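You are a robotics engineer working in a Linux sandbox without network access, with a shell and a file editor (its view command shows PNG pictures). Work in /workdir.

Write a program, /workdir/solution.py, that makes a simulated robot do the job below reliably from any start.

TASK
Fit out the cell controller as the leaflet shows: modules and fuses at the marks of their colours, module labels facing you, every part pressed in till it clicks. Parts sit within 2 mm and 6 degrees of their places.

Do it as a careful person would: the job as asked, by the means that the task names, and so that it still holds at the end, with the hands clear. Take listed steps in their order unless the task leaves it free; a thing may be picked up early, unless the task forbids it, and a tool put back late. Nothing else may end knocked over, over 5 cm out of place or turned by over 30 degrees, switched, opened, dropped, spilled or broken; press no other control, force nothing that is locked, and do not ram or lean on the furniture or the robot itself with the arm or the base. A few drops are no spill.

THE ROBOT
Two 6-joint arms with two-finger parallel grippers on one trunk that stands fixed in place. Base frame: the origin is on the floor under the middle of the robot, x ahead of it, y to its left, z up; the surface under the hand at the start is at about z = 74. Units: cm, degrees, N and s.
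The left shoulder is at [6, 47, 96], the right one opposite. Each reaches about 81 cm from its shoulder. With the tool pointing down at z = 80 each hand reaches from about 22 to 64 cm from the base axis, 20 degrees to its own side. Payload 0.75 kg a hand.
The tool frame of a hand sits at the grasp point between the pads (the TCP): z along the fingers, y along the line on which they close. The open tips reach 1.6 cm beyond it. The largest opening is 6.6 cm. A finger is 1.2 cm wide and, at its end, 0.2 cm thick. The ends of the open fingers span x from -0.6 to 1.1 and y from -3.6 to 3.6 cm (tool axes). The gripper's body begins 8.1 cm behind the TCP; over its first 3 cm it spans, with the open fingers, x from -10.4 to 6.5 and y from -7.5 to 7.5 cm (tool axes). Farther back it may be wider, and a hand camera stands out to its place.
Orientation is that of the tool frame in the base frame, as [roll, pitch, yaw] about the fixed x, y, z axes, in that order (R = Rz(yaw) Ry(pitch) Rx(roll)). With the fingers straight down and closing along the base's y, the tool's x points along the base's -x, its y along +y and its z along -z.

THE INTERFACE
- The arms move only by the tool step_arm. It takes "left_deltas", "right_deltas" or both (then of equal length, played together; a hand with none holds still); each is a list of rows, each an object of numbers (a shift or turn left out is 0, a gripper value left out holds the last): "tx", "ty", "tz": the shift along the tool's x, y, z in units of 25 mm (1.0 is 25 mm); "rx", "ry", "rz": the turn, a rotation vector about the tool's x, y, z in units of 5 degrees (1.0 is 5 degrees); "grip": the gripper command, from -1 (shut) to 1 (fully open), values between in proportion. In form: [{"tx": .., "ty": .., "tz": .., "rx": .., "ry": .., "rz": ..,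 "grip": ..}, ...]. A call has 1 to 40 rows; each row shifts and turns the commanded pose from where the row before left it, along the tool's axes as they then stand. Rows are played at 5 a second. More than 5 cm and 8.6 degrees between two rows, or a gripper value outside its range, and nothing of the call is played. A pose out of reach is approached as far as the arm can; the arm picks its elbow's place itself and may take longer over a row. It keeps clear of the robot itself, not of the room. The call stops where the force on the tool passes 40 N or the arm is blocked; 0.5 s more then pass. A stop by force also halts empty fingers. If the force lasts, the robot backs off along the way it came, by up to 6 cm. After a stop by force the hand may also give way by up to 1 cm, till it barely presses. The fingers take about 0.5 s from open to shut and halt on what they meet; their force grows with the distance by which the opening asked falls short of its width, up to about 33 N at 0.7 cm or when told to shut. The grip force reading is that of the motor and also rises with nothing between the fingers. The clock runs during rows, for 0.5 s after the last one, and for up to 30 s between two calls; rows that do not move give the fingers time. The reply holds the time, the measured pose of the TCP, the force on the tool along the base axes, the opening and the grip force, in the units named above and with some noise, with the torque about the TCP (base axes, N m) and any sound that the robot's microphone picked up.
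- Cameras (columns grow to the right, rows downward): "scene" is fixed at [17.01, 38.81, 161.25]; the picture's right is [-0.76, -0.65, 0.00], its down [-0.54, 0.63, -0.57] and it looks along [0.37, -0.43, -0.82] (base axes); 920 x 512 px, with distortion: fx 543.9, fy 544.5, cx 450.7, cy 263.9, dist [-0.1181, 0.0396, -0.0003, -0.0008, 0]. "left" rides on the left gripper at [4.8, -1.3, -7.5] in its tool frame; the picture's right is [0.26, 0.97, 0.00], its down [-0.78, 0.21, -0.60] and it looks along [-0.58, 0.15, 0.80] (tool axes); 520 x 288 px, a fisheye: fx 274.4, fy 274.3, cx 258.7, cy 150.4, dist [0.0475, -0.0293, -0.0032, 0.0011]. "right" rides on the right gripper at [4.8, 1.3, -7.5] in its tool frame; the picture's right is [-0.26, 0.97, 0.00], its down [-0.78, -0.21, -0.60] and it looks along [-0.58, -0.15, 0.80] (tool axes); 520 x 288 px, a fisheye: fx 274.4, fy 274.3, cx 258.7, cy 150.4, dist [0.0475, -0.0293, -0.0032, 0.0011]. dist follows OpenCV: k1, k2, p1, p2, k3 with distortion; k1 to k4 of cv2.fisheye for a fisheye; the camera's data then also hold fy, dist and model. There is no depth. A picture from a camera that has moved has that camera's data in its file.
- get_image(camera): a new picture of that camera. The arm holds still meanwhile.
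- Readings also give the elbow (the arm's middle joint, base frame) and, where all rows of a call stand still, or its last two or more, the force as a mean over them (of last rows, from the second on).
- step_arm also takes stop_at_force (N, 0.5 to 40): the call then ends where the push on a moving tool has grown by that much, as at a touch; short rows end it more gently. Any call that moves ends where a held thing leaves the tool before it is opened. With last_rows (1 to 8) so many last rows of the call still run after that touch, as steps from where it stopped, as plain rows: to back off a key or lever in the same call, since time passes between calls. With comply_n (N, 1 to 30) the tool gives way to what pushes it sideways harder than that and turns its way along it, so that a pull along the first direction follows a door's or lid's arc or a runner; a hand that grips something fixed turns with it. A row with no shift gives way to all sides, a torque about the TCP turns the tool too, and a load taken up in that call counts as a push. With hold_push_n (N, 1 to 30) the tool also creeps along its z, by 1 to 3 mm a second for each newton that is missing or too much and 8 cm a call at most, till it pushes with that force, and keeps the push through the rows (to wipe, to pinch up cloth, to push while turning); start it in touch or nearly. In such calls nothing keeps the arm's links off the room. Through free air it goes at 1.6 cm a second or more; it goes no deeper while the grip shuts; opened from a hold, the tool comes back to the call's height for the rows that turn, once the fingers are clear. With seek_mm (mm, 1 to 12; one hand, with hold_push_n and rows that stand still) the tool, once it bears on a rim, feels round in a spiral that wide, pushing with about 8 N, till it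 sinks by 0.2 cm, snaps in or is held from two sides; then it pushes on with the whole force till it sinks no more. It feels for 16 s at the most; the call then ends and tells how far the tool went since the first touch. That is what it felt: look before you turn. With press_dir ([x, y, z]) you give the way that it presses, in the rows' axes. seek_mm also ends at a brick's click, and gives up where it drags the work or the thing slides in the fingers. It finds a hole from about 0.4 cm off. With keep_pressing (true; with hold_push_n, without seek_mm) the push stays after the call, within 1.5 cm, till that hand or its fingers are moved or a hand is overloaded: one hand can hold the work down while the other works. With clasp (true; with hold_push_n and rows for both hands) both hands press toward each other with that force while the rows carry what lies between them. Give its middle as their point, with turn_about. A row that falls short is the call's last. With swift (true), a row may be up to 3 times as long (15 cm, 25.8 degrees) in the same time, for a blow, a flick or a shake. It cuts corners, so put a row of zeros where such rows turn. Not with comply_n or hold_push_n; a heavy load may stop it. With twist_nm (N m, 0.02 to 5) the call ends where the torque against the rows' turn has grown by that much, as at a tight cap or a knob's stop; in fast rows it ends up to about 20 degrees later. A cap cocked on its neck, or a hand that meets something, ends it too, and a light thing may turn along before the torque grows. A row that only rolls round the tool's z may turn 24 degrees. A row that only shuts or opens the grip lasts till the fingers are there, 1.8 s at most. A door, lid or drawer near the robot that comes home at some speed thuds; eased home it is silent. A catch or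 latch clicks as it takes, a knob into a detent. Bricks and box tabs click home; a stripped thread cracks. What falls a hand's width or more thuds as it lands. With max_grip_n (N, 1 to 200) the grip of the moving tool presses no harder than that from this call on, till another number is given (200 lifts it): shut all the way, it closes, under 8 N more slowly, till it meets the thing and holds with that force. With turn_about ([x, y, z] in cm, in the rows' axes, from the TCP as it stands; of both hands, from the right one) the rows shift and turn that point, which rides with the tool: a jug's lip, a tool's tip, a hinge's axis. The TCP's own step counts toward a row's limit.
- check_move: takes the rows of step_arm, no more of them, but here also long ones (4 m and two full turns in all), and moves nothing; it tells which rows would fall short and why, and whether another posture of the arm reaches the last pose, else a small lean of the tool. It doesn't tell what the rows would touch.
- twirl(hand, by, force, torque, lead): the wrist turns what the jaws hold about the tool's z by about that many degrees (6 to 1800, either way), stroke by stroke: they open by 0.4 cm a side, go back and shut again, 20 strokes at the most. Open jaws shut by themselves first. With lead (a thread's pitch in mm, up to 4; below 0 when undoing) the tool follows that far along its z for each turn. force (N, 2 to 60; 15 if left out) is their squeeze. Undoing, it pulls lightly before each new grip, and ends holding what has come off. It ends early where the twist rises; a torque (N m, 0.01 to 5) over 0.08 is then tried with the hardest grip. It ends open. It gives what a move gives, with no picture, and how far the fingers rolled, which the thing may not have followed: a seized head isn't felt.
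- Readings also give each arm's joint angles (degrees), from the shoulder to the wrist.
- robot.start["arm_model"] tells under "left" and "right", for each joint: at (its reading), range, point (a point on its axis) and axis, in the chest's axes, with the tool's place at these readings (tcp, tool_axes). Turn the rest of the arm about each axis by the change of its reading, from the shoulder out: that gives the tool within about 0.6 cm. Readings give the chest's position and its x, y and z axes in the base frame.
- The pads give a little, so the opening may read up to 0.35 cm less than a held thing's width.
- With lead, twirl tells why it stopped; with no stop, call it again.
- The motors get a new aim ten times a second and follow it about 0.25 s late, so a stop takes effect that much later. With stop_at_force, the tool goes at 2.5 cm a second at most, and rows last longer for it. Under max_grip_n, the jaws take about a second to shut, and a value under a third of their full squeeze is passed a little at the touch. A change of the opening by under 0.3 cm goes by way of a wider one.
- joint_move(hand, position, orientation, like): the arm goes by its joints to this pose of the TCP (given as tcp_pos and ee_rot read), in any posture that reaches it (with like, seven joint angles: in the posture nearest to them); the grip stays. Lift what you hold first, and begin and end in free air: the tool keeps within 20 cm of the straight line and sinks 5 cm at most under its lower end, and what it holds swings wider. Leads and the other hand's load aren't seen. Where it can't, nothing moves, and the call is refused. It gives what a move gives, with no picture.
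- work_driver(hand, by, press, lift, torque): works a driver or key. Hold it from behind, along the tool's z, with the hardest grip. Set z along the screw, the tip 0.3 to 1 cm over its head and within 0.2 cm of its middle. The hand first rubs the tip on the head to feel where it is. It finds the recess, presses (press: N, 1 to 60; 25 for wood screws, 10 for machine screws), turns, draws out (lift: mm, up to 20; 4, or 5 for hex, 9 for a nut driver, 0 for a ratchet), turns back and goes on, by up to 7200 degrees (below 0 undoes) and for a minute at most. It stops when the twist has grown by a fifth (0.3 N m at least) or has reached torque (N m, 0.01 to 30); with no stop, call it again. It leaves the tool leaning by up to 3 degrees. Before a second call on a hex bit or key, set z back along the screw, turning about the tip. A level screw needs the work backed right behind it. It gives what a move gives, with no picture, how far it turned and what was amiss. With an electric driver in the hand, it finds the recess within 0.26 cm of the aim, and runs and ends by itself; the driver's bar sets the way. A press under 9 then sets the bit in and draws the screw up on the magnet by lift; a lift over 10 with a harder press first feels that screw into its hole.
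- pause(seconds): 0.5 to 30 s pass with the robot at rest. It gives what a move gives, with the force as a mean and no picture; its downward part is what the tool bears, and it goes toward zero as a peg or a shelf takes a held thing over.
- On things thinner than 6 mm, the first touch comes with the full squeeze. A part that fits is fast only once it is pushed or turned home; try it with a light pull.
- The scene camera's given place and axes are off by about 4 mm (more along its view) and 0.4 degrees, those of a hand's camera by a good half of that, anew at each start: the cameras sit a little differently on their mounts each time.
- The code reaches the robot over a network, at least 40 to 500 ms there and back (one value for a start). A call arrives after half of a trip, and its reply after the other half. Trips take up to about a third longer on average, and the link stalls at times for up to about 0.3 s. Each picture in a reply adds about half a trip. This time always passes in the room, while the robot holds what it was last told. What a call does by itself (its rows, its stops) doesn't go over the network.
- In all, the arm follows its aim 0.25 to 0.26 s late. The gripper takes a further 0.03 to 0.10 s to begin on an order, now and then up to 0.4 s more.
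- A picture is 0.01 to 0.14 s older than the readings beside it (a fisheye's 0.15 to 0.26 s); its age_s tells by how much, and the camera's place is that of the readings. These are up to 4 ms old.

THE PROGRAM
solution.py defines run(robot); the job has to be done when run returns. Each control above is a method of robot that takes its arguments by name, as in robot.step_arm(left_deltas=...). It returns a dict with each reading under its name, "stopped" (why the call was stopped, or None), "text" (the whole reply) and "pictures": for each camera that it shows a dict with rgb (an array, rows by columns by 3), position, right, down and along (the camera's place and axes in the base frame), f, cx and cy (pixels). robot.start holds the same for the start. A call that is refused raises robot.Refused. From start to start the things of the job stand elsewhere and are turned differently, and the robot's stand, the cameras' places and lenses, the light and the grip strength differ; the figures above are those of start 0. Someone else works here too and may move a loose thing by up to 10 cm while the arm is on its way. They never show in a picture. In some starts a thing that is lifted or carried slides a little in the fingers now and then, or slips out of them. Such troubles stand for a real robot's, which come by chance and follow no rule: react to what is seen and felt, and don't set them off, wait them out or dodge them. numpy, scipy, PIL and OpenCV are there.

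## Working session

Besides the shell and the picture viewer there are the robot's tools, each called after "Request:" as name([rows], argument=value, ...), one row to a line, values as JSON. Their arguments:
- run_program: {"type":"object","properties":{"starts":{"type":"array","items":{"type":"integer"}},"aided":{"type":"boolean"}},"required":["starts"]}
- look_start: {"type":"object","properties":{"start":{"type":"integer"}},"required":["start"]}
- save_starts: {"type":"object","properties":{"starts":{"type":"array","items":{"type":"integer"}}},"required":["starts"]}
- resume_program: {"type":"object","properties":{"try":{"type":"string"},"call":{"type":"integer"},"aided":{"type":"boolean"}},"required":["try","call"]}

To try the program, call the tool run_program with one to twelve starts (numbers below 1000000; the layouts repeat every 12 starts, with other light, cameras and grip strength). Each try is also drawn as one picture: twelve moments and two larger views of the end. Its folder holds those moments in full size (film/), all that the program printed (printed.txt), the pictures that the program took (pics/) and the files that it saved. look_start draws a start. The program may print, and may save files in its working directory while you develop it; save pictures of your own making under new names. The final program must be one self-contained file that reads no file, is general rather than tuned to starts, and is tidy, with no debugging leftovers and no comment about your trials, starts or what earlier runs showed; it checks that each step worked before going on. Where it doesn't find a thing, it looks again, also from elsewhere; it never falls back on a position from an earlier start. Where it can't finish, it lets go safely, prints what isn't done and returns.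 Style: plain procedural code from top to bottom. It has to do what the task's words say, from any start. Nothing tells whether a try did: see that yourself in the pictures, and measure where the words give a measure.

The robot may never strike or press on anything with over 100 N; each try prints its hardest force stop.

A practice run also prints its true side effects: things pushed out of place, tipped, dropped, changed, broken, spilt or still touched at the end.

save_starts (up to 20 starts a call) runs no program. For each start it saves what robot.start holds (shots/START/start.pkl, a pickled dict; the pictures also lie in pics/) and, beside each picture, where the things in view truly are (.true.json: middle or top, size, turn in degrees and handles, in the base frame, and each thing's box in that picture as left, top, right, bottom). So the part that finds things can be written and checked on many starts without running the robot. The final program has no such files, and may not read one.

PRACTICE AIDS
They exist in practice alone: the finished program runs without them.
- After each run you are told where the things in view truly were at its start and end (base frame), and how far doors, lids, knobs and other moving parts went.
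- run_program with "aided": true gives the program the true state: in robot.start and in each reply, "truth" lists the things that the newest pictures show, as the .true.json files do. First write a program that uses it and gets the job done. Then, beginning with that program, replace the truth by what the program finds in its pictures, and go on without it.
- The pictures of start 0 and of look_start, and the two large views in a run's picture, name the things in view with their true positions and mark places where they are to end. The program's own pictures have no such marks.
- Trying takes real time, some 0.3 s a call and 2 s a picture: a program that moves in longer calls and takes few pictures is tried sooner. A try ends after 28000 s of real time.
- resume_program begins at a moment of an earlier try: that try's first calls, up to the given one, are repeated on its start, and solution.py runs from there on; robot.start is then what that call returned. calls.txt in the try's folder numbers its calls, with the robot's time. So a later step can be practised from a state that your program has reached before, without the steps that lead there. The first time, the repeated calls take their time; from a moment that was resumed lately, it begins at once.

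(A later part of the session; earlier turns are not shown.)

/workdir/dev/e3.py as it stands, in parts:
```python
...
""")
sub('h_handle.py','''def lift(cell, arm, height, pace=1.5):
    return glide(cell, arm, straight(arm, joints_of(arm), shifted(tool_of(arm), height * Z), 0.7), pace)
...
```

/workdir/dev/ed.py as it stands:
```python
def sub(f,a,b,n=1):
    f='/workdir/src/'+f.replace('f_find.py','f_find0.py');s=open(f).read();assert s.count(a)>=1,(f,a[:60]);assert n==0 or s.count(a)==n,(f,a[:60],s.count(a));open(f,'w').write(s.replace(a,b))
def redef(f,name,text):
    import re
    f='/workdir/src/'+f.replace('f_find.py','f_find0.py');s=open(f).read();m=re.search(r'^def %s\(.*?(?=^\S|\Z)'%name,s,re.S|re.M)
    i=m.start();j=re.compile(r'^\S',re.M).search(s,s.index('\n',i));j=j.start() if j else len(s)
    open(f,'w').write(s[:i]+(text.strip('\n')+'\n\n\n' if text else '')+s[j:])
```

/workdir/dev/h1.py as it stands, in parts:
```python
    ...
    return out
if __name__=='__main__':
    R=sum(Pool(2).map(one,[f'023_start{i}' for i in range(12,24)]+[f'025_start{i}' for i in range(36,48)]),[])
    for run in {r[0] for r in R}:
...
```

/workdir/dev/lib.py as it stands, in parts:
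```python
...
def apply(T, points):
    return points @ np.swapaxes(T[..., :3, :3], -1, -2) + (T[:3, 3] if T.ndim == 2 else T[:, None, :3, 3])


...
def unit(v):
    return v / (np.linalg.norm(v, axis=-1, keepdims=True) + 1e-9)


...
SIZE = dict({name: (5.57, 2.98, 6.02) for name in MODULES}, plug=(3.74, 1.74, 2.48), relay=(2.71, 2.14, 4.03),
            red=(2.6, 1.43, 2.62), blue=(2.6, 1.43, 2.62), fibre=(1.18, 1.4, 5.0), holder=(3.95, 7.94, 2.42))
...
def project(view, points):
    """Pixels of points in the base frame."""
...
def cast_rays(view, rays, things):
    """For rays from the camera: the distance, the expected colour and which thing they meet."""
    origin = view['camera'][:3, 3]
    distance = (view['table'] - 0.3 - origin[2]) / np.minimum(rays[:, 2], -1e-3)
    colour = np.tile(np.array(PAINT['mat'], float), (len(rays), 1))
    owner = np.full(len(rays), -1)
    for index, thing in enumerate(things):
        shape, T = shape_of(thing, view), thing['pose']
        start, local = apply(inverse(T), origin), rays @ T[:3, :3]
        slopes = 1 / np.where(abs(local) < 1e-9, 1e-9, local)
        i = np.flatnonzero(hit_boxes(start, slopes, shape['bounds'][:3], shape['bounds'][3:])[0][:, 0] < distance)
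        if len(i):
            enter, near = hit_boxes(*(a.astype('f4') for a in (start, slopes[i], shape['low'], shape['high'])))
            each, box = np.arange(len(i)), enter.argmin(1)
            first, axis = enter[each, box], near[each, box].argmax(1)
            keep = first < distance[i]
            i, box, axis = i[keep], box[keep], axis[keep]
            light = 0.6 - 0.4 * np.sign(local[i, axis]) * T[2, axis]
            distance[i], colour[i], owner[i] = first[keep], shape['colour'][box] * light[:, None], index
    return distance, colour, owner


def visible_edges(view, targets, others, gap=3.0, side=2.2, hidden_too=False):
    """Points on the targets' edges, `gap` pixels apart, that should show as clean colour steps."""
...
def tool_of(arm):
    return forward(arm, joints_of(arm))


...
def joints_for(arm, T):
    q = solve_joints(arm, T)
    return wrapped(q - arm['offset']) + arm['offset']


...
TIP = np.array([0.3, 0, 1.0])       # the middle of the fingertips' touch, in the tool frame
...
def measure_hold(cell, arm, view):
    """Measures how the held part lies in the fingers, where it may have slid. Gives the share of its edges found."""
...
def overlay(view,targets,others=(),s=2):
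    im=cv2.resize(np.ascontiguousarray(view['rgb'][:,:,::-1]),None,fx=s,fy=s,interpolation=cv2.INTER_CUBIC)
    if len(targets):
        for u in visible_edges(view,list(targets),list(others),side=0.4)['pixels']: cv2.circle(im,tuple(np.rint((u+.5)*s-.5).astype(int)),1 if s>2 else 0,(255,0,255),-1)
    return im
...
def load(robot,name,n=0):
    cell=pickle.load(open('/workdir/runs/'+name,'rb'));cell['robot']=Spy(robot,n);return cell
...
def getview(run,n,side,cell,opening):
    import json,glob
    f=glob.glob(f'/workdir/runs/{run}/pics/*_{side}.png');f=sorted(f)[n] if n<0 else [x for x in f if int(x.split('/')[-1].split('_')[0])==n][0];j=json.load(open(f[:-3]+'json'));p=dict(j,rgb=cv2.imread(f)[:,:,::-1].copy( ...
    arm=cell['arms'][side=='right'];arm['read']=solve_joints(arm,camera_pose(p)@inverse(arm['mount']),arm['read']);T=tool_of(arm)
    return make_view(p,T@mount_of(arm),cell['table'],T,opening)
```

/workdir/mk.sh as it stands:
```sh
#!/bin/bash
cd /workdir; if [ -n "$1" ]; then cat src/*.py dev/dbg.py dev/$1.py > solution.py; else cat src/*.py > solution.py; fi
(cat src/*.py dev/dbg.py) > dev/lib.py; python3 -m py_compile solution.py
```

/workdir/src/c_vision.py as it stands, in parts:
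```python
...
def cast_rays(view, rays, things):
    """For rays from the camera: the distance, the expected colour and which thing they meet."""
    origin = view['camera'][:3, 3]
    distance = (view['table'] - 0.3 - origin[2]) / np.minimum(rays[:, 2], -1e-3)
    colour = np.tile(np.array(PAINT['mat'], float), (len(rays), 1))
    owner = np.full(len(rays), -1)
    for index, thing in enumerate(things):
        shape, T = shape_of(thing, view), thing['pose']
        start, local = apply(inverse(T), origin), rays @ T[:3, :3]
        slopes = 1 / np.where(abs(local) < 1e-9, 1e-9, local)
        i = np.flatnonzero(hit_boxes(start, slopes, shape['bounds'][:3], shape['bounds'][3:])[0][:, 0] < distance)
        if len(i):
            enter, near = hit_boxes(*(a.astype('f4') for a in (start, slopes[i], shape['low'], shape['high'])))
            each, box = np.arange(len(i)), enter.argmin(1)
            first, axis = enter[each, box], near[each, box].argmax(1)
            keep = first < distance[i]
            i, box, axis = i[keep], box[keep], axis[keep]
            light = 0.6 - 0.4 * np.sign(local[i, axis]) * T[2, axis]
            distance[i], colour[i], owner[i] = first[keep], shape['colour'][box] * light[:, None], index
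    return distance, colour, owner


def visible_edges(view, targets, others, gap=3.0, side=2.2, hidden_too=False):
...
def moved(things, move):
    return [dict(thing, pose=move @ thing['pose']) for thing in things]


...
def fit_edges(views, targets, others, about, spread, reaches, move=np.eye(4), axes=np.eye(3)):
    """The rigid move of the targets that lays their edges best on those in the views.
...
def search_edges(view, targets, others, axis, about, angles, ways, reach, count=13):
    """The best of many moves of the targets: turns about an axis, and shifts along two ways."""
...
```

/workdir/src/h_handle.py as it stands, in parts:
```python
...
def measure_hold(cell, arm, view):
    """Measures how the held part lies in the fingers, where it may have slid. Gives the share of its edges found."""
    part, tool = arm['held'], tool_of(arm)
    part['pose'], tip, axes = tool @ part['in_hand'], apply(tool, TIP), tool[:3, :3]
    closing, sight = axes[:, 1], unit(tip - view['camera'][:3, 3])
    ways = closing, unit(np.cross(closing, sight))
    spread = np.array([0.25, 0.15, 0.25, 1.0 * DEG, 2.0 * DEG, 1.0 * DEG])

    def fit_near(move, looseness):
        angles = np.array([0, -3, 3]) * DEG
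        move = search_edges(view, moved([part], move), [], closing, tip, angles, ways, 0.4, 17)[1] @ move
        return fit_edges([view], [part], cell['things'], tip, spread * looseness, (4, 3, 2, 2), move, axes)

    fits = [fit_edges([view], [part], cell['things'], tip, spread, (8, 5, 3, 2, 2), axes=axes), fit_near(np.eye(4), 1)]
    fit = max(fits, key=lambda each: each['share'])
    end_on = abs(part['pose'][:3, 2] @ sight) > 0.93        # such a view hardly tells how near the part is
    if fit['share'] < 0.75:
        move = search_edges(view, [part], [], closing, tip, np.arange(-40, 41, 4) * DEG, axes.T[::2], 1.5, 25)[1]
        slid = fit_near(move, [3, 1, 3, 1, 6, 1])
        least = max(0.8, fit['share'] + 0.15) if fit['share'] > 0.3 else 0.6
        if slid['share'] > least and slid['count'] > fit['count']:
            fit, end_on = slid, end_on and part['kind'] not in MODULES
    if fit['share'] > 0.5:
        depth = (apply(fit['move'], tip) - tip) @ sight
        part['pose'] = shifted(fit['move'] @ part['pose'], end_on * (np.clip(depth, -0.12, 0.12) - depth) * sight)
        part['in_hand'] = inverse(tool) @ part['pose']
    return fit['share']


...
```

```bash
cd /workdir; cat src/d_kin.py src/e_motion.py
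```

```text
# ---------------------------------------------------------------- arm kinematics

JOINTS = [0, 1, 3, 4, 5, 6]
STIFFNESS = np.array([120, 330, 280, 45, 85, 20])       # N m for a radian
LEARNING = np.array([0.6, 0.7, 0.35, 0.35, 0.35, 0.35])
SAG = np.array([0, 1.5, 0.65, 0, 0, 0]) * DEG            # how far the joints rest beyond their aim
PLAY = np.array([0.35, 0.9, 0.25, 0.15, 0.15, 0.25]) * DEG  # how far they trail it either way


def make_arm(robot, side):
    """The state of one arm. Joint angles are signed as on the right arm."""
    model, start = robot.start['arm_model'][side], robot.start
    points = np.array(model['point'], float)
    upper = points[3] - points[1]
    sign = 1 if side == 'right' else -1
    signs = np.array([sign, 1, 1, sign, 1, sign])
    limits = np.sort(np.array(model['range'])[JOINTS] * signs[:, None]) * DEG
    axes = [[-sign * .256, .9667, 0], [-.776, -sign * .2055, -.5965], [-.5766, -sign * .1528, .8026]]
    arm = dict(side=side, sign=sign, low=limits[:, 0], high=limits[:, 1],
               shoulder=points[1] + start['chest position'], upper=np.linalg.norm(upper),
               bend=np.arctan2(np.hypot(*upper[:2]), upper[2]) - model['at'][1] * DEG,
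               fore=np.linalg.norm(points[5] - points[3]), hand=np.linalg.norm(model['tcp'] - points[5]),
               mount=pose([4.765, sign * 1.26, -7.5], Rotation.from_matrix(np.transpose(axes)).as_matrix()),
               offset=np.zeros(6), mount_error=np.zeros(6), heading=np.ones(6), sag=SAG, play=PLAY, held=None, grip=1.0,
               read=np.array(start[side + '_joint angles'])[JOINTS] * signs * DEG, signs=signs)
    arm['bias'] = (camera_pose(start['pictures'][side]) @ inverse(arm['mount']))[:3, 3] - start[side + '_tcp_pos']
    take_reading(arm, start)
    arm['command'] = arm['read'].copy()
    return arm


def chain(arm, q):
    """The tool's pose, and each joint's axis and a point on it, for one or many joint vectors."""
    q = np.moveaxis(q, -1, 0)
    waist = turn(Z, q[0])
    elbow = arm['shoulder'] + arm['upper'] * (waist @ turn(Y, q[1] + arm['bend']))[..., 2]
    fore = waist @ turn(Y, q[1] + q[2])
    wrist = elbow + arm['fore'] * fore[..., 2]
    hand = fore @ turn(Z, q[3]) @ turn(Y, q[4])
    shoulder = arm['shoulder'] + 0 * wrist
    axes = np.stack([Z + 0 * wrist, waist[..., 1], waist[..., 1], fore[..., 2], hand[..., 1], hand[..., 2]], -2)
    pivots = np.stack([shoulder, shoulder, elbow, wrist, wrist, wrist], -2)
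    return pose(wrist + arm['hand'] * hand[..., 2], hand @ turn(Z, q[5])), axes, pivots


def forward(arm, q):
    return chain(arm, q)[0]


def jacobian(arm, q, point):
    _, axes, pivots = chain(arm, q)
    return np.vstack([np.cross(axes, point - pivots).T, axes.T])


def solve_joints(arm, T, near=None):
    """Joint vectors for one or many tool poses, with the wrist bent the way that `near` has it."""
    to_wrist = T[..., :3, 3] - arm['hand'] * T[..., :3, 2] - arm['shoulder']
    x, y, z = np.moveaxis(to_wrist, -1, 0)
    a, b = arm['upper'], arm['fore']
    elbow = np.arccos(np.clip((x * x + y * y + z * z - a * a - b * b) / (2 * a * b), -1, 1))
    waist = np.arctan2(y, x)
    lift = np.arctan2(np.hypot(x, y), z) - np.arctan2(b * np.sin(elbow), a + b * np.cos(elbow))
    rest = np.swapaxes(turn(Z, waist) @ turn(Y, lift + elbow), -1, -2) @ T[..., :3, :3]
    way = 1 if near is None or near[4] >= 0 else -1
    roll = np.arctan2(way * rest[..., 1, 2], way * rest[..., 0, 2])
    pitch = way * np.arccos(np.clip(rest[..., 2, 2], -1, 1))
    spin = np.arctan2(way * rest[..., 2, 1], -way * rest[..., 2, 0])
    q = np.stack([waist, lift - arm['bend'], elbow + arm['bend'], roll, pitch, spin], -1)
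    return q if near is None else near + wrapped(q - near)


def take_reading(arm, reply):
    side = arm['side']
    rotation = Rotation.from_euler('xyz', reply[side + '_ee_rot'], degrees=True).as_matrix()
    arm['read'] = wrapped(solve_joints(arm, pose(reply[side + '_tcp_pos'] + arm['bias'], rotation), arm['read']))
    arm['opening'] = reply[side + '_opening']
    arm['force'] = np.array(reply[side + '_wrist_force'], float)


def joints_of(arm):
    """Where the joints truly are: the readings plus the offsets that the calibration found."""
    return arm['read'] + arm['offset']


def tool_of(arm):
    return forward(arm, joints_of(arm))


def mount_of(arm):
    return arm['mount'] @ pose(arm['mount_error'][:3], turn(arm['mount_error'][3:], 1.0))


def leaning(pitch, heading=0.0, camera_on_top=True):
    """The tool's axes with the fingers leaning from straight down toward `heading`, closing level."""
    roll = turn(Z, np.pi if camera_on_top else 0.0)
    return turn(Z, heading) @ turn(Y, np.pi - pitch) @ roll


def joint_room(arm, q):
    """How far joint vectors stay inside the joints' ranges and short of a straight elbow or wrist.

    The shoulder counts as having more room, since it sags beyond its aim.
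    """
    read = q - arm['offset']
    return np.minimum(np.minimum(read - arm['low'], arm['high'] + 2 * SAG - read).min(-1),
                      np.minimum(read[..., 2] - arm['bend'] - 6 * DEG, read[..., 4] - 8 * DEG))


def joints_for(arm, T):
    q = solve_joints(arm, T)
    return wrapped(q - arm['offset']) + arm['offset']


# ---------------------------------------------------------------- keeping clear of things

def grid_points(*axes):
    return np.stack(np.meshgrid(*axes, indexing='ij'), -1).reshape(-1, len(axes))


def finger_points():
    rows = []
    for z in (1.55, 1.1, 0.7, 0.3, -0.1, -0.5, -0.9, -1.4, -2, -2.8, -3.6):
        t = (1.6 - z) / 5.2
        rows.append(grid_points(np.linspace(-0.4 - 1.2 * t, 1.05 + 1.3 * t, 4), [0.4 * t, 0.25 + 2.3 * t], [z]))
    return np.vstack(rows + [grid_points([-2.8, -1, 1, 2.8], [0.5, 2.5], [-4.8, -6, -7.5])])


FINGER = [np.array([(0.13, 0, 1.4), (0.91, 0, 1.45), (-0.23, 0.1, 1.0), (0.93, 0.37, 1.1), (-2.84, 0.98, -6.8),
                    (2.33, 0.4, -3.9), (-1.37, 2, -3.3), (2.13, 2.42, -4.3)]),
          np.array([(2 + 0.88 * np.cos(a), y, -5.25 + 0.88 * np.sin(a))
                    for a in np.arange(10) * np.pi / 5 for y in (0.52, 2.44)]),
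          grid_points([-1.5, 2.3], [0.52, 2.44], [-8.1, -6])]
FINGER_POINTS = finger_points()
BODY_POINTS = np.vstack([grid_points([-2, 2], np.linspace(-7, 7, 9), [-8.6, -10.6]),
                         grid_points([3.5, 6], [-2.5, 0, 2.5], [-7.5, -10.6]),
                         [(x, y, z) for x, z in ((-4, -11), (-6, -10.8), (-7.8, -10.4), (-9.5, -10), (-10.3, -11.6),
                                                 (-8, -13.5)) for y in (-2, -0.7, 0.7, 2)]])
BODY_RADIUS, LINK_RADIUS = 0.6, 4.5


def box_points(kind, spacing=0.6):
    """Points on a part's surface, in its own frame."""
    size = np.array(SIZE[kind])
    points = grid_points(*(np.linspace(-0.5, 0.5, int(s / spacing) + 2) for s in size))
    return (points[abs(points).max(1) > 0.49] + [0, 0, 0.5]) * size


def zone(place, box):
    return dict(kind='plate', pose=place, solids=np.array([box]))


def distance_to(things, points):
    """Each point's distance from the nearest of the things; negative inside one."""
    nearest = np.full(points.shape[:-1], np.inf)
    for thing in things:
        local = apply(inverse(thing['pose']), points)
        for solid in thing.get('solids', SHAPES[thing['kind']]['solids']):
            out = np.maximum(solid[:3] - local, local - solid[3:])
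            nearest = np.minimum(nearest, np.linalg.norm(np.maximum(out, 0), axis=-1) + np.minimum(out.max(-1), 0))
    return nearest


def clearance(cell, arm, q, opening, ignore=(), load=None):
    """The least gap between the arm (and a load in its fingers) and the room, over joint vectors."""
    tool, _, pivots = chain(arm, np.atleast_2d(q))
    fingers = np.vstack([(FINGER_POINTS + [0, opening / 2, 0]) * [1, side, 1] for side in (-1, 1)])
    groups = [(apply(tool, fingers), 0.0), (apply(tool, BODY_POINTS), BODY_RADIUS),
              (apply(tool, np.outer([-14, -17, -20], Z)), LINK_RADIUS),
              (pivots[:, 2:3] + (pivots[:, 3:4] - pivots[:, 2:3]) * np.linspace(0, 1, 6)[:, None], LINK_RADIUS)]
    if load is not None:
        groups.append((apply(tool @ load['in_hand'], box_points(load['kind'], 1.5)), 0.0))
    points = np.concatenate([p for p, _ in groups], 1)
    radius = np.concatenate([np.full(p.shape[1], r) for p, r in groups])
    things = [t for t in (*cell['things'], *cell['zones'].values()) if not any(t is other for other in (*ignore, load))]
    return (np.minimum(distance_to(things, points), points[..., 2] - cell['table']) - radius).min()


# ---------------------------------------------------------------- moving

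def listen(cell, reply):
    """Counts the snaps of parts that click in and the pops of parts that come unlatched."""
    for line in reply['text'].splitlines():
        if line.startswith('heard'):
            sounds = re.findall('snap|pop', line)
            cell['sounds'] += sounds
            cell['latched'] += sounds.count('snap') - sounds.count('pop')
    return reply


def play(cell, arm, commands):
    """Sends joint commands as rows. Raises an error when the arm is stopped or loses its load."""
    commands = np.clip(commands, arm['low'] + 0.4 * DEG, arm['high'] - 0.4 * DEG)
    poses = forward(arm, np.array([arm['command'], *commands]))
    rows = []
    for before, after in zip(poses, poses[1:]):
        step = inverse(before) @ after
        values = np.r_[step[:3, 3] / 2.5, rotvec(step[:3, :3]) / (5 * DEG), arm['grip']]
        rows.append(dict(zip(('tx', 'ty', 'tz', 'rx', 'ry', 'rz', 'grip'), values.tolist())))
    for first in range(0, len(rows), 40):
        reply = cell['robot'].step_arm(**{arm['side'] + '_deltas': rows[first:first + 40]})
        arm['command'] = arm['read'] = np.array(commands[:first + 40][-1])
        take_reading(arm, listen(cell, reply))
        if reply['stopped'] or 'commanded pose is now' in reply['text']:
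            arm['command'] = arm['read'].copy()
            raise RuntimeError('the %s arm was stopped: %s' % (arm['side'], reply['stopped']))


def glide(cell, arm, path, pace=3.5, learn=True):
    """Follows joint waypoints, at `pace` cm a row at the most, starting and ending gently.

    Each joint is aimed beyond its place by the lead that it needs against gravity and friction.
    These leads are learnt from moves that end in free air.
    """
    path = np.vstack([joints_of(arm), reachable(arm, np.array(path))])
    commands = [arm['command']]
    for before, after in zip(path, path[1:]):
        arm['heading'] = np.where(abs(after - before) > 0.05 * DEG, np.sign(after - before), arm['heading'])
        lead = arm['play'] * arm['heading'] - arm['sag'] - arm['offset']
        commands += list(np.linspace(before, after, 2 + int(abs(after - before).max() / (3 * DEG))) + lead)
    poses = forward(arm, np.array(commands))
    shift = np.linalg.norm(np.diff(poses[:, :3, 3], axis=0), axis=1)
    swing = np.linalg.norm(rotvec(poses[1:, :3, :3] @ np.swapaxes(poses[:-1, :3, :3], 1, 2)), axis=1)
    joint = abs(np.diff(commands, axis=0)).max(1)
    way = np.r_[0, np.cumsum(np.max([shift / pace, np.maximum(swing, 0.8 * joint) / min(8 * DEG, 4 * DEG * pace)], 0))]
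    count = int(way[-1]) + (4 if pace > 1 else 2)
    speed = np.minimum(np.minimum(np.arange(1, count + 1), np.arange(count, 0, -1)) / (3 if pace > 1 else 1), 1)
    stations = np.cumsum(speed) / speed.sum() * way[-1]
    commands = np.array([np.interp(stations, way, column) for column in np.transpose(commands)]).T
    play(cell, arm, commands)
    if learn:
        arm['sag'] = arm['sag'] + LEARNING * np.clip(joints_of(arm) - path[-1], -1.5 * DEG, 1.5 * DEG)
        if np.linalg.norm(difference(tool_of(arm), forward(arm, path[-1]))[:3]) > (3.2 if pace > 1 else 1.9):
            raise RuntimeError('the %s arm met something on its way' % arm['side'])


def reachable(arm, q):
    """Joint vectors drawn back inside the joints' ranges and from a straight elbow."""
    short = np.maximum(arm['offset'][2] + arm['bend'] + 10 * DEG - q[..., 2], 0)
    q = q + np.multiply.outer(short, [0, -0.5, 1, 0, 0, 0])
    return np.clip(q, arm['low'] + arm['offset'] + 2 * DEG, arm['high'] + arm['offset'] - 0.5 * DEG)


def straight(arm, start, goal, spacing=1.0):
    """Joint waypoints that take the tool in a straight line from the joints `start` to a pose."""
    here = forward(arm, start)
    twist = difference(goal, here)
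    count = 1 + int(max(np.linalg.norm(twist[:3]) / spacing, np.linalg.norm(twist[3:]) / (4 * DEG)))
    poses = np.array([nudged(here, twist * (i + 1) / count, here[:3, 3]) for i in range(count)])
    return solve_joints(arm, poses, start)


def travel(cell, arm, goal):
    """Goes to the joints `goal` over everything that is known: up, across and down."""
    start, goal, load = joints_of(arm), reachable(arm, goal), arm['held']
    ends = [forward(arm, q) for q in (start, goal)]
    opening = max(arm['opening'], 3.3 * (arm['grip'] + 1))
    for height in cell['table'] + np.arange(2, 40, 1.5):
        up, down = (reachable(arm, straight(arm, q, shifted(T, max(0, height - T[2, 3]) * Z), 2.0))
                    for q, T in zip((start, goal), ends))
        across = np.linspace(up[-1], down[-1], 3 + int(abs(up[-1] - down[-1]).max() / (4 * DEG)))
        if clearance(cell, arm, across[1:-1], opening, load=load) > 2.0:
            return glide(cell, arm, np.vstack([up, across, down[::-1], goal]))
    raise RuntimeError('no free way for the %s arm' % arm['side'])


def settle(cell, arm, goal, sideways, upright, tries=3):
    """Goes straight to a tool pose, and again until the tool is within these distances of it."""
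    for _ in range(tries):
        miss = difference(goal, tool_of(arm))
        if np.hypot(*miss[:2]) < sideways and abs(miss[2]) < upright:
            return
        glide(cell, arm, straight(arm, joints_of(arm), goal), 1.0)


def set_opening(cell, arm, opening, rows=3):
    arm['grip'] = float(np.clip(opening / 3.3 - 1, -1, 1))
    play(cell, arm, [arm['command']] * rows)


def anchor(cell, arm):
    """Gives the arm an aim that is known exactly: the place where it stands, a little higher."""
    q = arm['read'] - SAG - 2 * PLAY * [0, 1, 0, 0, 0, 0]
    T = forward(arm, q)
    angles = Rotation.from_matrix(T[:3, :3]).as_euler('xyz', degrees=True)
    reply = cell['robot'].joint_move(hand=arm['side'], position=T[:3, 3].tolist(), orientation=angles.tolist(),
                                     like=np.insert(q * arm['signs'] / DEG, 2, 0).tolist())
    arm['command'] = q
    take_reading(arm, listen(cell, reply))


def park(cell, arm):
    """Draws the arm back to its own side, keeping the roll of the hand."""
    goal = np.array([-arm['sign'] * 5, -10, 105, 0, 70, 0]) * DEG
    goal[5] = np.clip(joints_of(arm)[5], -150 * DEG, 150 * DEG)
    if cell['out'] is arm:
        travel(cell, arm, goal)
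        cell['out'] = None


def bring_out(cell, arm):
    """Only one arm at a time is over the work."""
    if cell['out'] is not None and cell['out'] is not arm:
        park(cell, cell['out'])
    cell['out'] = arm


# ---------------------------------------------------------------- looking

def look(cell, arm=None):
    """A view from an arm's camera, or from the scene camera."""
    name = arm['side'] if arm else 'scene'
    picture = listen(cell, cell['robot'].get_image(camera=name))['pictures'][name]
    if arm is None:
        return make_view(picture, camera_pose(picture), cell['table'])
    told = camera_pose(picture) @ inverse(arm['mount'])
    arm['bias'] += 0.2 * np.clip(told[:3, 3] - forward(arm, arm['read'])[:3, 3], -0.03, 0.03)
    arm['read'] = solve_joints(arm, told, arm['read'])
    tool = tool_of(arm)
    return make_view(picture, tool @ mount_of(arm), cell['table'], tool, arm['opening'])


def viewpoint(arm, target, distance, rotation):
    """The tool pose that shows a point just above the fingertips in the picture."""
    camera = pose(rotation=rotation) @ arm['mount']
    return pose(target - distance * camera[:3, :3] @ unit(np.array([0, -0.15, 1])) - camera[:3, 3], rotation)


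def can_stand_at(cell, arm, q, gap=2.0):
    return joint_room(arm, q) > 6 * DEG and clearance(cell, arm, q, 6.6, load=arm['held']) > gap


def look_from(cell, arm, q):
    """Brings the open hand to the joints `q` and looks."""
    bring_out(cell, arm)
    arm['grip'] = 1.0
    travel(cell, arm, q)
    return look(cell, arm)


def look_at(cell, arm, target, distance):
    """Brings the camera over a point and looks. Gives None where the arm cannot get there."""
    for pitch in (35, 45, 25, 55):
        for heading in (0, 20, -20, 40, -40, 60):
            q = joints_for(arm, viewpoint(arm, target, distance, leaning(pitch * DEG, -arm['sign'] * heading * DEG)))
            if can_stand_at(cell, arm, q) and q[5] * arm['sign'] < 0:
                return look_from(cell, arm, q)
    return None


def from_above(view, image, height, scale):
    """An image of a view, laid out on a level plane: rows along x, columns along y."""
    xs, ys = (np.arange(low, high, 1 / scale) for low, high in BENCH)
    points = np.stack(np.broadcast_arrays(xs[:, None], ys, view['table'] + height), -1)
    return read_pixels(image, project(view, points)), points


# ---------------------------------------------------------------- the backplane and the calibration

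BENCH, BENCH_HEIGHT = ((20, 77), (-62, 37)), 74.0
MAT = np.array([[20, -58], [78, 30.5]])     # the corners of this job's part of the bench


def find_plate(view):
    """The backplane's rough pose, from a match of its top view."""
    scale, half = 2, 34
    picture, points = from_above(view, view['image'], 1.5, scale)
    shape, best = SHAPES['plate'], (0.0, None)
    cells = (grid_points(*[np.arange(-half, half + 1)] * 2) / scale) @ np.eye(2, 3)
    for yaw in np.arange(-40, 41, 4) * DEG:
        local = cells @ turn(Z, yaw)
        inside = ((local[:, None, :2] >= shape['low'][:, :2]) & (local[:, None, :2] < shape['high'][:, :2])).all(2)
        top = (inside * shape['high'][:, 2]).argmax(1)
        pattern = np.where(inside.any(1)[:, None], shape['colour'][top], PAINT['mat']).astype('f4')
        score = cv2.matchTemplate(picture, pattern.reshape(2 * half + 1, -1, 3), cv2.TM_CCOEFF_NORMED)
        row, column = np.unravel_index(score.argmax(), score.shape)
        if score.max() > best[0]:
            best = score.max(), pose(points[row + half, column + half] - 1.5 * Z, turn(Z, yaw))
    plate = dict(kind='plate', pose=best[1])
    about = plate['pose'][:3, 3]
    move = search_edges(view, [plate], [], Z, about, np.arange(-4, 5, 2) * DEG, (X, Y), 1.5)[1]
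    fit = fit_edges([view], [plate], [], about, [2, 2, 2, 3 * DEG, 3 * DEG, 5 * DEG], (6, 4, 3, 2), move)
    found = fit['move'] @ plate['pose']
    if fit['share'] > 0.5 and fit['count'] > 100:
        return pose([*found[:2, 3], view['table']], turn(Z, yaw_of(found)))
    return None


def sight_plate(cell, arm, view):
    """Measures the camera's pose against the backplane and adds it to the calibration."""
    plate, camera = cell['plate'], view['camera']
    others = [t for t in cell['things'] if t is not plate]
    known = sum(s['arm'] is arm for s in cell['sightings'])
    about = plate['pose'][:3, 3]
    reach = np.linalg.norm(about - camera[:3, 3]) * (0.18 if known < 2 else 0.07)
    rolls = np.arange(-6, 7, 3) * DEG if known < 2 else [0.0]
    move = search_edges(view, [plate], others, camera[:3, 2], about, rolls, camera[:3, :2].T, reach, 25)[1]
    fit = fit_edges([view], [plate], others, about, [3, 3, 3] + [6 * DEG] * 3, (10, 7, 5, 3, 2, 2), move)
    if fit['share'] < 0.55 or fit['count'] < 250:
        return False
    lever = np.eye(6)
    lever[:3, 3:] = np.cross(np.eye(3), camera[:3, 3] - about).T
    covariance = 2 * lever @ fit['covariance'] @ lever.T + np.diag(np.square([0.03] * 3 + [0.07 * DEG] * 3))
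    cell['sightings'].append(dict(arm=arm, read=arm['read'].copy(), weight=np.linalg.inv(covariance),
                                  camera=inverse(fit['move'] @ plate['pose']) @ camera))
    adjust_calibration(cell)
    return True


def adjust_calibration(cell):
    """The joint offsets, camera mounts and backplane pose that explain all sightings best."""
    arms, plate = cell['arms'], cell['plate']
    spread = np.r_[np.array([1, 1, 1, 3, 3, 3]) * DEG, [0.25] * 3, [0.25 * DEG] * 3]
    prior = 1 / np.r_[spread, spread, 3, 3, 1, 3 * DEG] ** 2
    for _ in range(4):
        state = np.r_[[v for arm in arms for v in (*arm['offset'], *arm['mount_error'])], 0, 0, 0, 0]
        normal, pull = np.diag(prior), -prior * state
        for sighting in cell['sightings']:
            arm = sighting['arm']
            q = sighting['read'] + arm['offset']
            expected, seen = forward(arm, q) @ mount_of(arm), plate['pose'] @ sighting['camera']
            J, first = np.zeros((6, 28)), 0 if arm is arms[0] else 12
            J[:, first:first + 6] = jacobian(arm, q, expected[:3, 3])
            J[:, first + 6:first + 12] = np.kron(np.eye(2), expected[:3, :3])
            J[:3, 24:27], J[:, 27] = -np.eye(3), -np.r_[np.cross(Z, seen[:3, 3] - plate['pose'][:3, 3]), Z]
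            error = difference(seen, expected)
            sighting['misfit'] = error @ sighting['weight'] @ error
            weighted = J.T @ sighting['weight'] / (1 + sighting['misfit'] / 40 * sighting.get('settled', 0))
            normal, pull = normal + weighted @ J, pull + weighted @ error
            sighting['settled'] = 1
        step = np.linalg.solve(normal, pull)
        for arm, part in zip(arms, step[:24].reshape(2, 2, 6)):
            arm['offset'], arm['mount_error'] = arm['offset'] + part[0], arm['mount_error'] + part[1]
        plate['pose'] = nudged(plate['pose'], np.r_[step[24:27], 0, 0, step[27]], plate['pose'][:3, 3])
    cell['table'] = plate['pose'][2, 3]


def calibrate(cell, arm):
    """Looks at the backplane from many sides, to learn how the arm's readings are off."""
    bring_out(cell, arm)
    for pitch, heading, on_top, distance, aside in (
            (0, 20, False, 34, 0), (10, 50, False, 28, 3), (-5, -10, False, 30, -4), (35, 0, True, 30, 0),
            (20, -20, True, 26, -5), (50, 15, True, 27, 0), (45, -25, True, 24, -3), (60, 0, True, 24, 2),
            (45, 0, True, 21, 4), (30, 0, True, 21, -3)):
        rotation = leaning(pitch * DEG, arm['sign'] * heading * DEG, on_top)
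        for nearer in (0, 3, 6, 9):
            target = apply(cell['plate']['pose'], np.array([-nearer, arm['sign'] * (aside - nearer), 1.0]))
            q = joints_for(arm, viewpoint(arm, target, distance, rotation))
            if can_stand_at(cell, arm, q) and forward(arm, q)[2, 3] > cell['table'] + 11:
                travel(cell, arm, q)
                sight_plate(cell, arm, look(cell, arm))
                break
    if sum(s['arm'] is arm and s['misfit'] < 60 for s in cell['sightings']) < 4:
        raise RuntimeError('the %s arm could not be calibrated' % arm['side'])


def fence_leaflet(cell):
    """The leaflet leans back from a line somewhere behind the backplane and the parts in front of it."""
    plate = cell['plate']['pose']
    places = [apply(inverse(plate), thing['pose'][:3, 3]) for thing in cell['things'] if thing.get('quality', 0) > 0.7]
    foot = max([11.5] + [x + 3 for x, y, _ in places if -29 < y < 21 and x < 17])
    cell['zones']['leaflet'] = zone(plate @ pose(foot * X, turn(Y, 20 * DEG)), [0, -29, -20, 30, 16, 32])


def make_cell(robot):
    """All that is known of the work: the arms, the things seen so far, and zones to keep out of."""
    zones = dict(stand=zone(np.eye(4), [-30, -35, 0, 19.5, 35, BENCH_HEIGHT + 10]),
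                 unseen=zone(np.eye(4), [25, -90, 0, 90, 90, BENCH_HEIGHT + 7]))
    return dict(robot=robot, table=BENCH_HEIGHT, things=[], zones=zones, sightings=[], out=None, stopped=False,
                sounds=[], latched=0, jobs=job_list(), arms=[make_arm(robot, side) for side in ('left', 'right')],
                vain_searches=dict.fromkeys(FEET, 0), random=np.random.default_rng(0))


def open_cell(cell):
    """Parks both arms and finds the backplane."""
    for arm in cell['arms']:
        anchor(cell, arm)
        cell['out'] = arm
        park(cell, arm)
    found = find_plate(look(cell))
    for arm in cell['arms']:
        for x, y in ((50, 0), (45, -15 * arm['sign'])):
            view = look_at(cell, arm, np.array([x, y, cell['table']]), 36) if found is None else None
            found = find_plate(view) if view else found
    if found is None:
        raise RuntimeError('the backplane was not found')
    cell['plate'] = dict(kind='plate', pose=found)
    cell['things'].append(cell['plate'])
    fence_leaflet(cell)
```

```bash
cd /workdir; tail -5 runs/026_start48/calls.txt | cut -c1-200; grep -c . runs/026_start48/calls.txt; ls runs/026_start48/pics/*_right.png | sed 's/.*\///; s/_right.png//' | sort -n | tail -60 | tr '\n' ' '; cat dev/det.py | head -30; cat dev/dr2.py
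```

```text
951 2039.0 s step_arm
952 2040.0 s step_arm
953 2042.6 s step_arm
954 2044.8 s step_arm
955 2048.7 s step_arm
955
793 795 797 799 801 803 805 808 810 819 826 828 830 832 834 837 839 842 850 853 867 874 877 891 900 902 904 906 908 910 912 918 920 927 929 931 933 937 939 941 947 949 956 958 960 962 965 967 969 976 979 986 988 990 992 995 997 999 1005 1008 from lib import *
import glob,sys,re
from multiprocessing import Pool
NAME={'terminal':'plug','plug-in':'fuse'}
def getv(f,cell=None):
    v=pickle.load(open(f,'rb'))
    if cell:
        arm=cell['arms'][v['side']=='right'];q=solve_joints(arm,camera_pose(v)@inverse(arm['mount']),joints_for(arm,v['tool']))+arm['offset']
        v['tool']=forward(arm,q);v['camera']=v['tool']@mount_of(arm);v['table']=cell['table']
    return make_view(v,v['camera'],v['table'],v['tool'],v['opening'])
def num(f): return int(re.findall(r'(\d+)\.pkl',f)[0])
def firstcell(run): return pickle.load(open(min(glob.glob(f'/workdir/runs/{run}/cell*.pkl'),key=num),'rb'))
def truths(v,bias=0):
    out=[]
    for t in v['truth'] or []:
        k=t['name'].split()[0];k=NAME.get(k,k)
        if k in SIZE or k=='fuse':
            out.append(dict(kind='red' if k=='fuse' else k,fuse=k=='fuse',tilt=t['tilt'],centre=np.array(t['centre']),pose=pose([*t['centre'][:2],t['foot_top_z'][0]-74+v['table']],turn(Z,(t['yaw']+90)*DEG))))
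    return out
def survey_files(run):
    n=int(re.search(r'STOCK (\d+)',open(f'/workdir/runs/{run}/out.txt').read()).group(1))
    return [f for f in sorted(glob.glob(f'/workdir/runs/{run}/v*.pkl'),key=num) if 20<num(f)<=n]
def one(run):
    cell=firstcell(run);res=[]
    for f in survey_files(run):
        v=getv(f,cell);T=truths(v);found={}
        hold=[t for t in cell['things'] if t['kind']=='holder']
        for k in KINDS:
            if k!='holder': found[k]=find_parts(v,k,[cell['plate']]+hold)
        used=set()
trace()
import random
FUSE=[None];DROPS=[0]
play0=play
def play(cell,arm,commands):
    if FUSE[0] is not None and arm['held']:
        if len(commands)>=FUSE[0]:
            n=FUSE[0];FUSE[0]=None;DROPS[0]+=1
            if n>0: play0(cell,arm,commands[:n])
            P('DROP',NCALL[0],arm['held']['kind'],held_pose(arm)[:3,3])
            arm['grip']=min(1,arm['held']['width']/3.3-1+.35)
            try: play0(cell,arm,[arm['command']]*3)
            except RuntimeError: pass
            arm['opening']=0
            raise RuntimeError('test drop')
        FUSE[0]-=len(commands)
    play0(cell,arm,commands)
so0=set_opening
def set_opening(cell,arm,opening,rows=3):
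    FUSE[0]=None;so0(cell,arm,opening,rows)
    if opening==0 and DROPS[0]<5 and random.random()<.2: FUSE[0]=random.randint(3,32)
en0=enter
def enter(*a): FUSE[0]=None;en0(*a)
run0=run
def run(robot):
    random.seed(int(abs(robot.start['left_tcp_pos'][0]*1000+robot.start['right_tcp_pos'][1]*100))+int(robot.start['pictures']['left']['rgb'].sum()));run0(robot)
```

```bash
cd /workdir; export OMP_NUM_THREADS=1 OPENBLAS_NUM_THREADS=1; cat > dev/b1.py <<'E'
from lib import *
import glob
cell=pickle.load(open('/workdir/runs/026_start48/cell932.pkl','rb'))
v0=pickle.load(open('/workdir/runs/026_start48/s943.pkl','rb'));side,kind,ih,op=v0['prior'];arm=cell['arms'][1]
cell['things']=[t for t in cell['things'] if t['kind']!='blue']
ims=[]
for n in (918,947,976,979,1005,1008):
    arm['read']=joints_for(arm,v0['tool'])-arm['offset']
    v=getview('026_start48',n,'right',cell,op);T=tool_of(arm)
    arm['held']=dict(kind=kind,in_hand=ih);r=measure_hold(cell,arm,v)
    im=overlay(v,[arm['held']],cell['things'],4);c=(project(v,apply(T,TIP))*4).astype(int)
    e=visible_edges(v,[arm['held']],cell['things'])
    print(n,r,len(e['points']))
    ims.append(im[c[1]-250:c[1]+150,c[0]-250:c[0]+250])
cv2.imwrite('/workdir/v/a.png',np.vstack([np.hstack(ims[:3]),np.hstack(ims[3:])]))
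E
rm -f v/a.png; cd dev; python3 b1.py
```

```text
918 0.30612244897959184 50
947 0.5476190476190477 18
976 0.3888888888888889 50
979 0.5 50
1005 0.58 50
1008 0.7333333333333333 45
```

View /workdir/v/a.png

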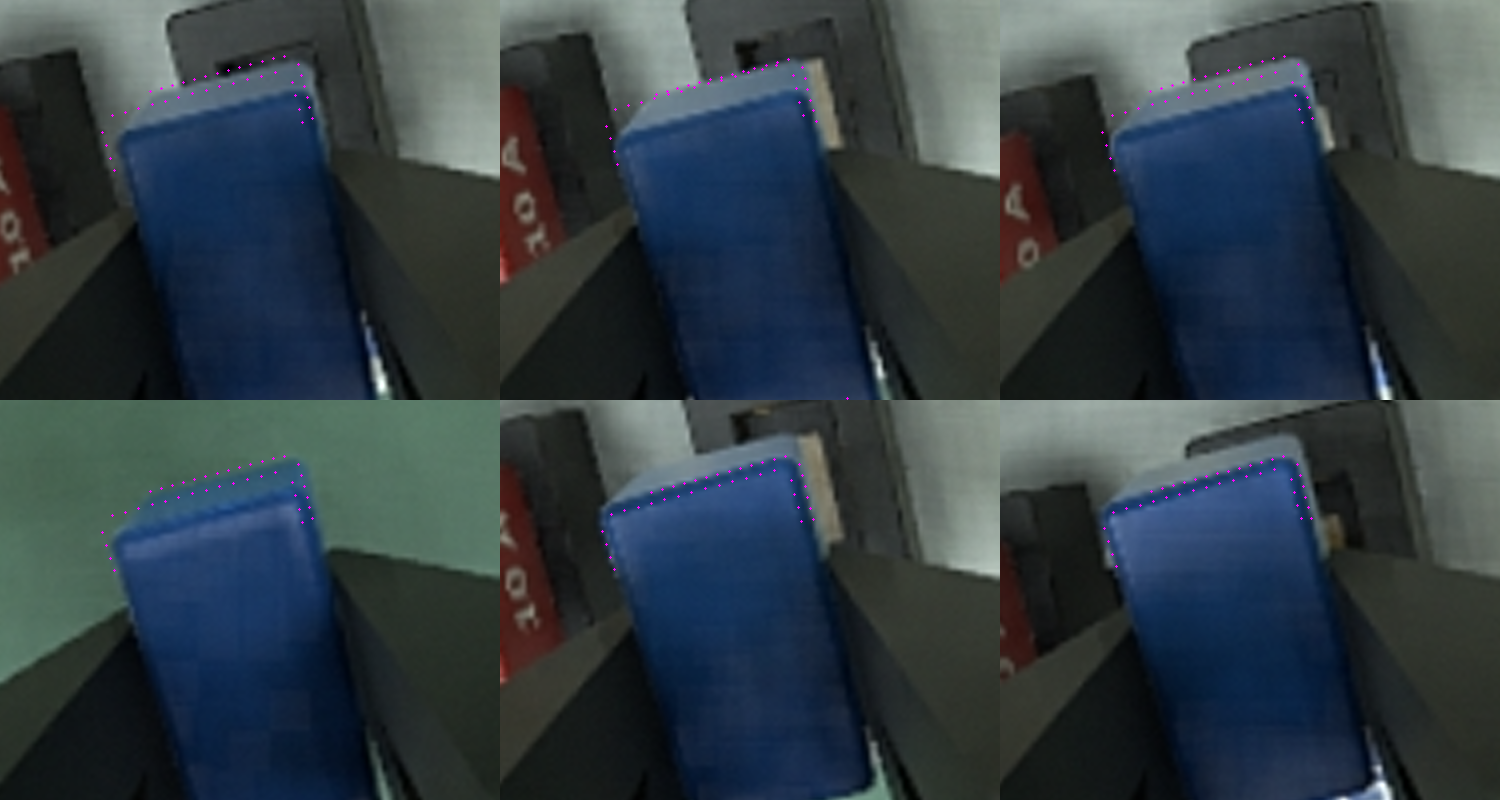

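```bash
cd /workdir; export OMP_NUM_THREADS=1 OPENBLAS_NUM_THREADS=1; cat > dev/h2.py <<'E'
import sys,inspect
import lib
from h1 import *
G=float(sys.argv[1])
src=inspect.getsource(lib.cast_rays).replace("            distance[i], colour[i], owner[i] =","            light = light * np.where((abs(local[i, axis]) < %f) & ('in_hand' in thing and 'merit' not in thing) & (shape['colour'][box][:,0]>0), -1, 1)\n            distance[i], colour[i], owner[i] ="%G)
exec(src,lib.__dict__)
if __name__=='__main__':
    R=sum(Pool(2).map(one,[f'023_start{i}' for i in range(12,24)]+[f'025_start{i}' for i in range(36,48)]),[])
    for run in {r[0] for r in R}:
        b=np.nanmedian([r[6] for r in R if r[0]==run],0)
        for r in R:
            if r[0]==run: r[6][:]-=b
    for k in SIZE:
        Gs=[r for r in R if r[2]==k]
        if Gs: print(k,len(Gs),'share',np.percentile([r[7] for r in Gs],[0,10,50]),'rms',np.sqrt(np.nanmean([r[6]**2 for r in Gs],0)),'tilt',np.sqrt(np.nanmean([r[5]**2 for r in Gs])).round(1))
E
cd dev; time python3 h2.py 0; python3 h2.py 0.3; python3 h2.py 0.45
```

```text
power 23 share [0.69 0.75 0.83] rms [0.95 1.63 0.77] tilt 1.1
network 24 share [0.74 0.8  0.92] rms [1.06 0.43 0.47] tilt 0.6
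input 26 share [0.63 0.76 0.82] rms [0.44 0.95 0.89] tilt 1.4
drive 22 share [0.5  0.61 0.71] rms [0.98 0.92 0.52] tilt 0.9
safety 28 share [0.69 0.73 0.82] rms [1.16 1.15 1.81] tilt 1.0
plug 92 share [0.68 0.88 0.93] rms [0.78 0.73 0.63] tilt 0.7
relay 73 share [0.69 0.76 0.86] rms [0.71 0.63 0.86] tilt 0.7
red 22 share [0.46 0.67 0.87] rms [1.08 0.58 1.28] tilt 0.8
blue 23 share [0.4  0.46 0.84] rms [0.9  0.69 1.01] tilt 1.0
fibre 45 share [0.82 0.87 0.95] rms [0.71 0.77 0.88] tilt 0.7
power 23 share [0.7  0.75 0.83] rms [0.97 1.66 0.8 ] tilt 1.0
network 24 share [0.79 0.82 0.9 ] rms [0.85 0.44 0.45] tilt 0.6
input 26 share [0.68 0.75 0.81] rms [0.43 0.9  0.85] tilt 1.4
drive 22 share [0.47 0.61 0.7 ] rms [0.9  0.51 0.65] tilt 0.8
safety 28 share [0.73 0.74 0.82] rms [1.41 1.29 1.93] tilt 1.0
plug 92 share [0.82 0.89 0.94] rms [0.76 0.74 0.6 ] tilt 0.7
relay 73 share [0.71 0.79 0.9 ] rms [0.72 0.69 1.09] tilt 0.9
red 22 share [0.91 0.95 0.99] rms [0.88 0.77 1.37] tilt 0.3
blue 23 share [0.57 0.8  0.96] rms [0.94 0.71 1.13] tilt 0.4
fibre 45 share [0.82 0.87 0.95] rms [0.74 0.84 0.88] tilt 0.7
power 23 share [0.7  0.75 0.83] rms [0.97 1.64 0.79] tilt 1.0
network 24 share [0.78 0.82 0.89] rms [0.86 0.39 0.47] tilt 0.6
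input 26 share [0.68 0.75 0.81] rms [0.44 0.92 0.85] tilt 1.4
drive 22 share [0.48 0.61 0.7 ] rms [0.88 0.49 0.63] tilt 0.8
safety 28 share [0.73 0.74 0.83] rms [1.38 1.31 1.96] tilt 1.0
plug 92 share [0.82 0.89 0.94] rms [0.76 0.74 0.6 ] tilt 0.7
relay 73 share [0.71 0.79 0.9 ] rms [0.7 0.7 1.1] tilt 0.9
red 22 share [0.91 0.95 0.99] rms [0.88 0.78 1.38] tilt 0.3
blue 23 share [0.57 0.8  0.96] rms [0.98 0.7  1.13] tilt 0.6
fibre 45 share [0.81 0.87 0.95] rms [0.74 0.83 0.88] tilt 0.7
real	0m23.897s
user	0m38.618s
sys	0m1.394s
```

```bash
cd /workdir; export OMP_NUM_THREADS=1 OPENBLAS_NUM_THREADS=1; cat > dev/e4.py <<'E'
from ed import *
sub('c_vision.py',"""            distance[i], colour[i], owner[i] = first[keep], shape['colour'][box] * light[:, None], index
""","""            distance[i], colour[i], owner[i] = first[keep], shape['colour'][box] * light[:, None], index
            grazing = i[abs(local[i, axis]) < thing.get('mirrors_under', 0)]
            colour[grazing] = -abs(colour[grazing])
""")
sub('h_handle.py',"""    closing, sight = axes[:, 1], unit(tip - view['camera'][:3, 3])
""","""    closing, sight = axes[:, 1], unit(tip - view['camera'][:3, 3])
    glossy = [dict(part, mirrors_under=0.3)]        # from so near, faces at a flat angle mirror the background
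""")
sub('h_handle.py',"moved([part], move), [], closing","moved(glossy, move), [], closing")
sub('h_handle.py',"fit_edges([view], [part], cell['things'], tip","fit_edges([view], glossy, cell['things'], tip",2)
sub('h_handle.py',"search_edges(view, [part], [], closing","search_edges(view, glossy, [], closing")
E
cd dev; python3 e4.py; cd ..; ./mk.sh tr; cd dev; rm -f ../v/a.png; python3 b1.py; python3 h1.py
```

```text
918 0.5813953488372093 42
947 0.6428571428571429 36
976 0.9473684210526315 37
979 0.7142857142857143 43
1005 0.75 55
1008 0.9130434782608695 45
power 23 share [0.7  0.75 0.83] rms [0.97 1.66 0.8 ] tilt 1.0
network 24 share [0.79 0.82 0.9 ] rms [0.85 0.44 0.45] tilt 0.6
input 26 share [0.68 0.75 0.81] rms [0.43 0.9  0.85] tilt 1.4
drive 22 share [0.47 0.61 0.7 ] rms [0.9  0.51 0.65] tilt 0.8
safety 28 share [0.73 0.74 0.82] rms [1.41 1.29 1.93] tilt 1.0
plug 92 share [0.82 0.89 0.94] rms [0.76 0.74 0.6 ] tilt 0.7
relay 73 share [0.71 0.79 0.9 ] rms [0.72 0.69 1.09] tilt 0.9
red 22 share [0.91 0.95 0.99] rms [0.88 0.77 1.37] tilt 0.3
blue 23 share [0.57 0.8  0.96] rms [0.94 0.71 1.13] tilt 0.4
fibre 45 share [0.82 0.87 0.95] rms [0.74 0.84 0.88] tilt 0.7
13 151 network [(0.9, 235), (0.9, 236)] [-4.  0. -5.  0.  6.  1.] 1 [-0. -0.  1.]
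14 216 drive [(0.57, 156), (0.55, 160), (0.55, 161)] [ 1. -2.  2. -3. -1. -1.] 2 [-1. -0.  0.]
20 130 network [(0.91, 196), (0.44, 108)] [-9. -0. -6. -1. 11.  1.] 1 [ 0. -1. -0.]
38 198 drive [(0.47, 139), (0.47, 140), (0.59, 171)] [0. 0. 0. 0. 0. 0.] -1 [-1.  0.  1.]
43 635 blue [(0.57, 16), (0.5, 14), (0.6, 18)] [ 0. -0.  1. -0. -0.  0.] 0 [-1.  0. -1.]
44 313 safety [(0.29, 94), (0.18, 52), (0.74, 208)] [-31.  -0. -13.  -2.  32.   2.] -1 [-1. -2.  1.]
44 442 fibre [(0.47, 35), (0.82, 65)] [ 2.  1. -6.  0. -3. -0.] -1 [ 2.  0. -2.]
45 188 drive [(0.61, 166), (0.6, 178), (0.64, 185)] [-1. -1. -0. -1.  1. -0.] 0 [0. 1. 0.]
```

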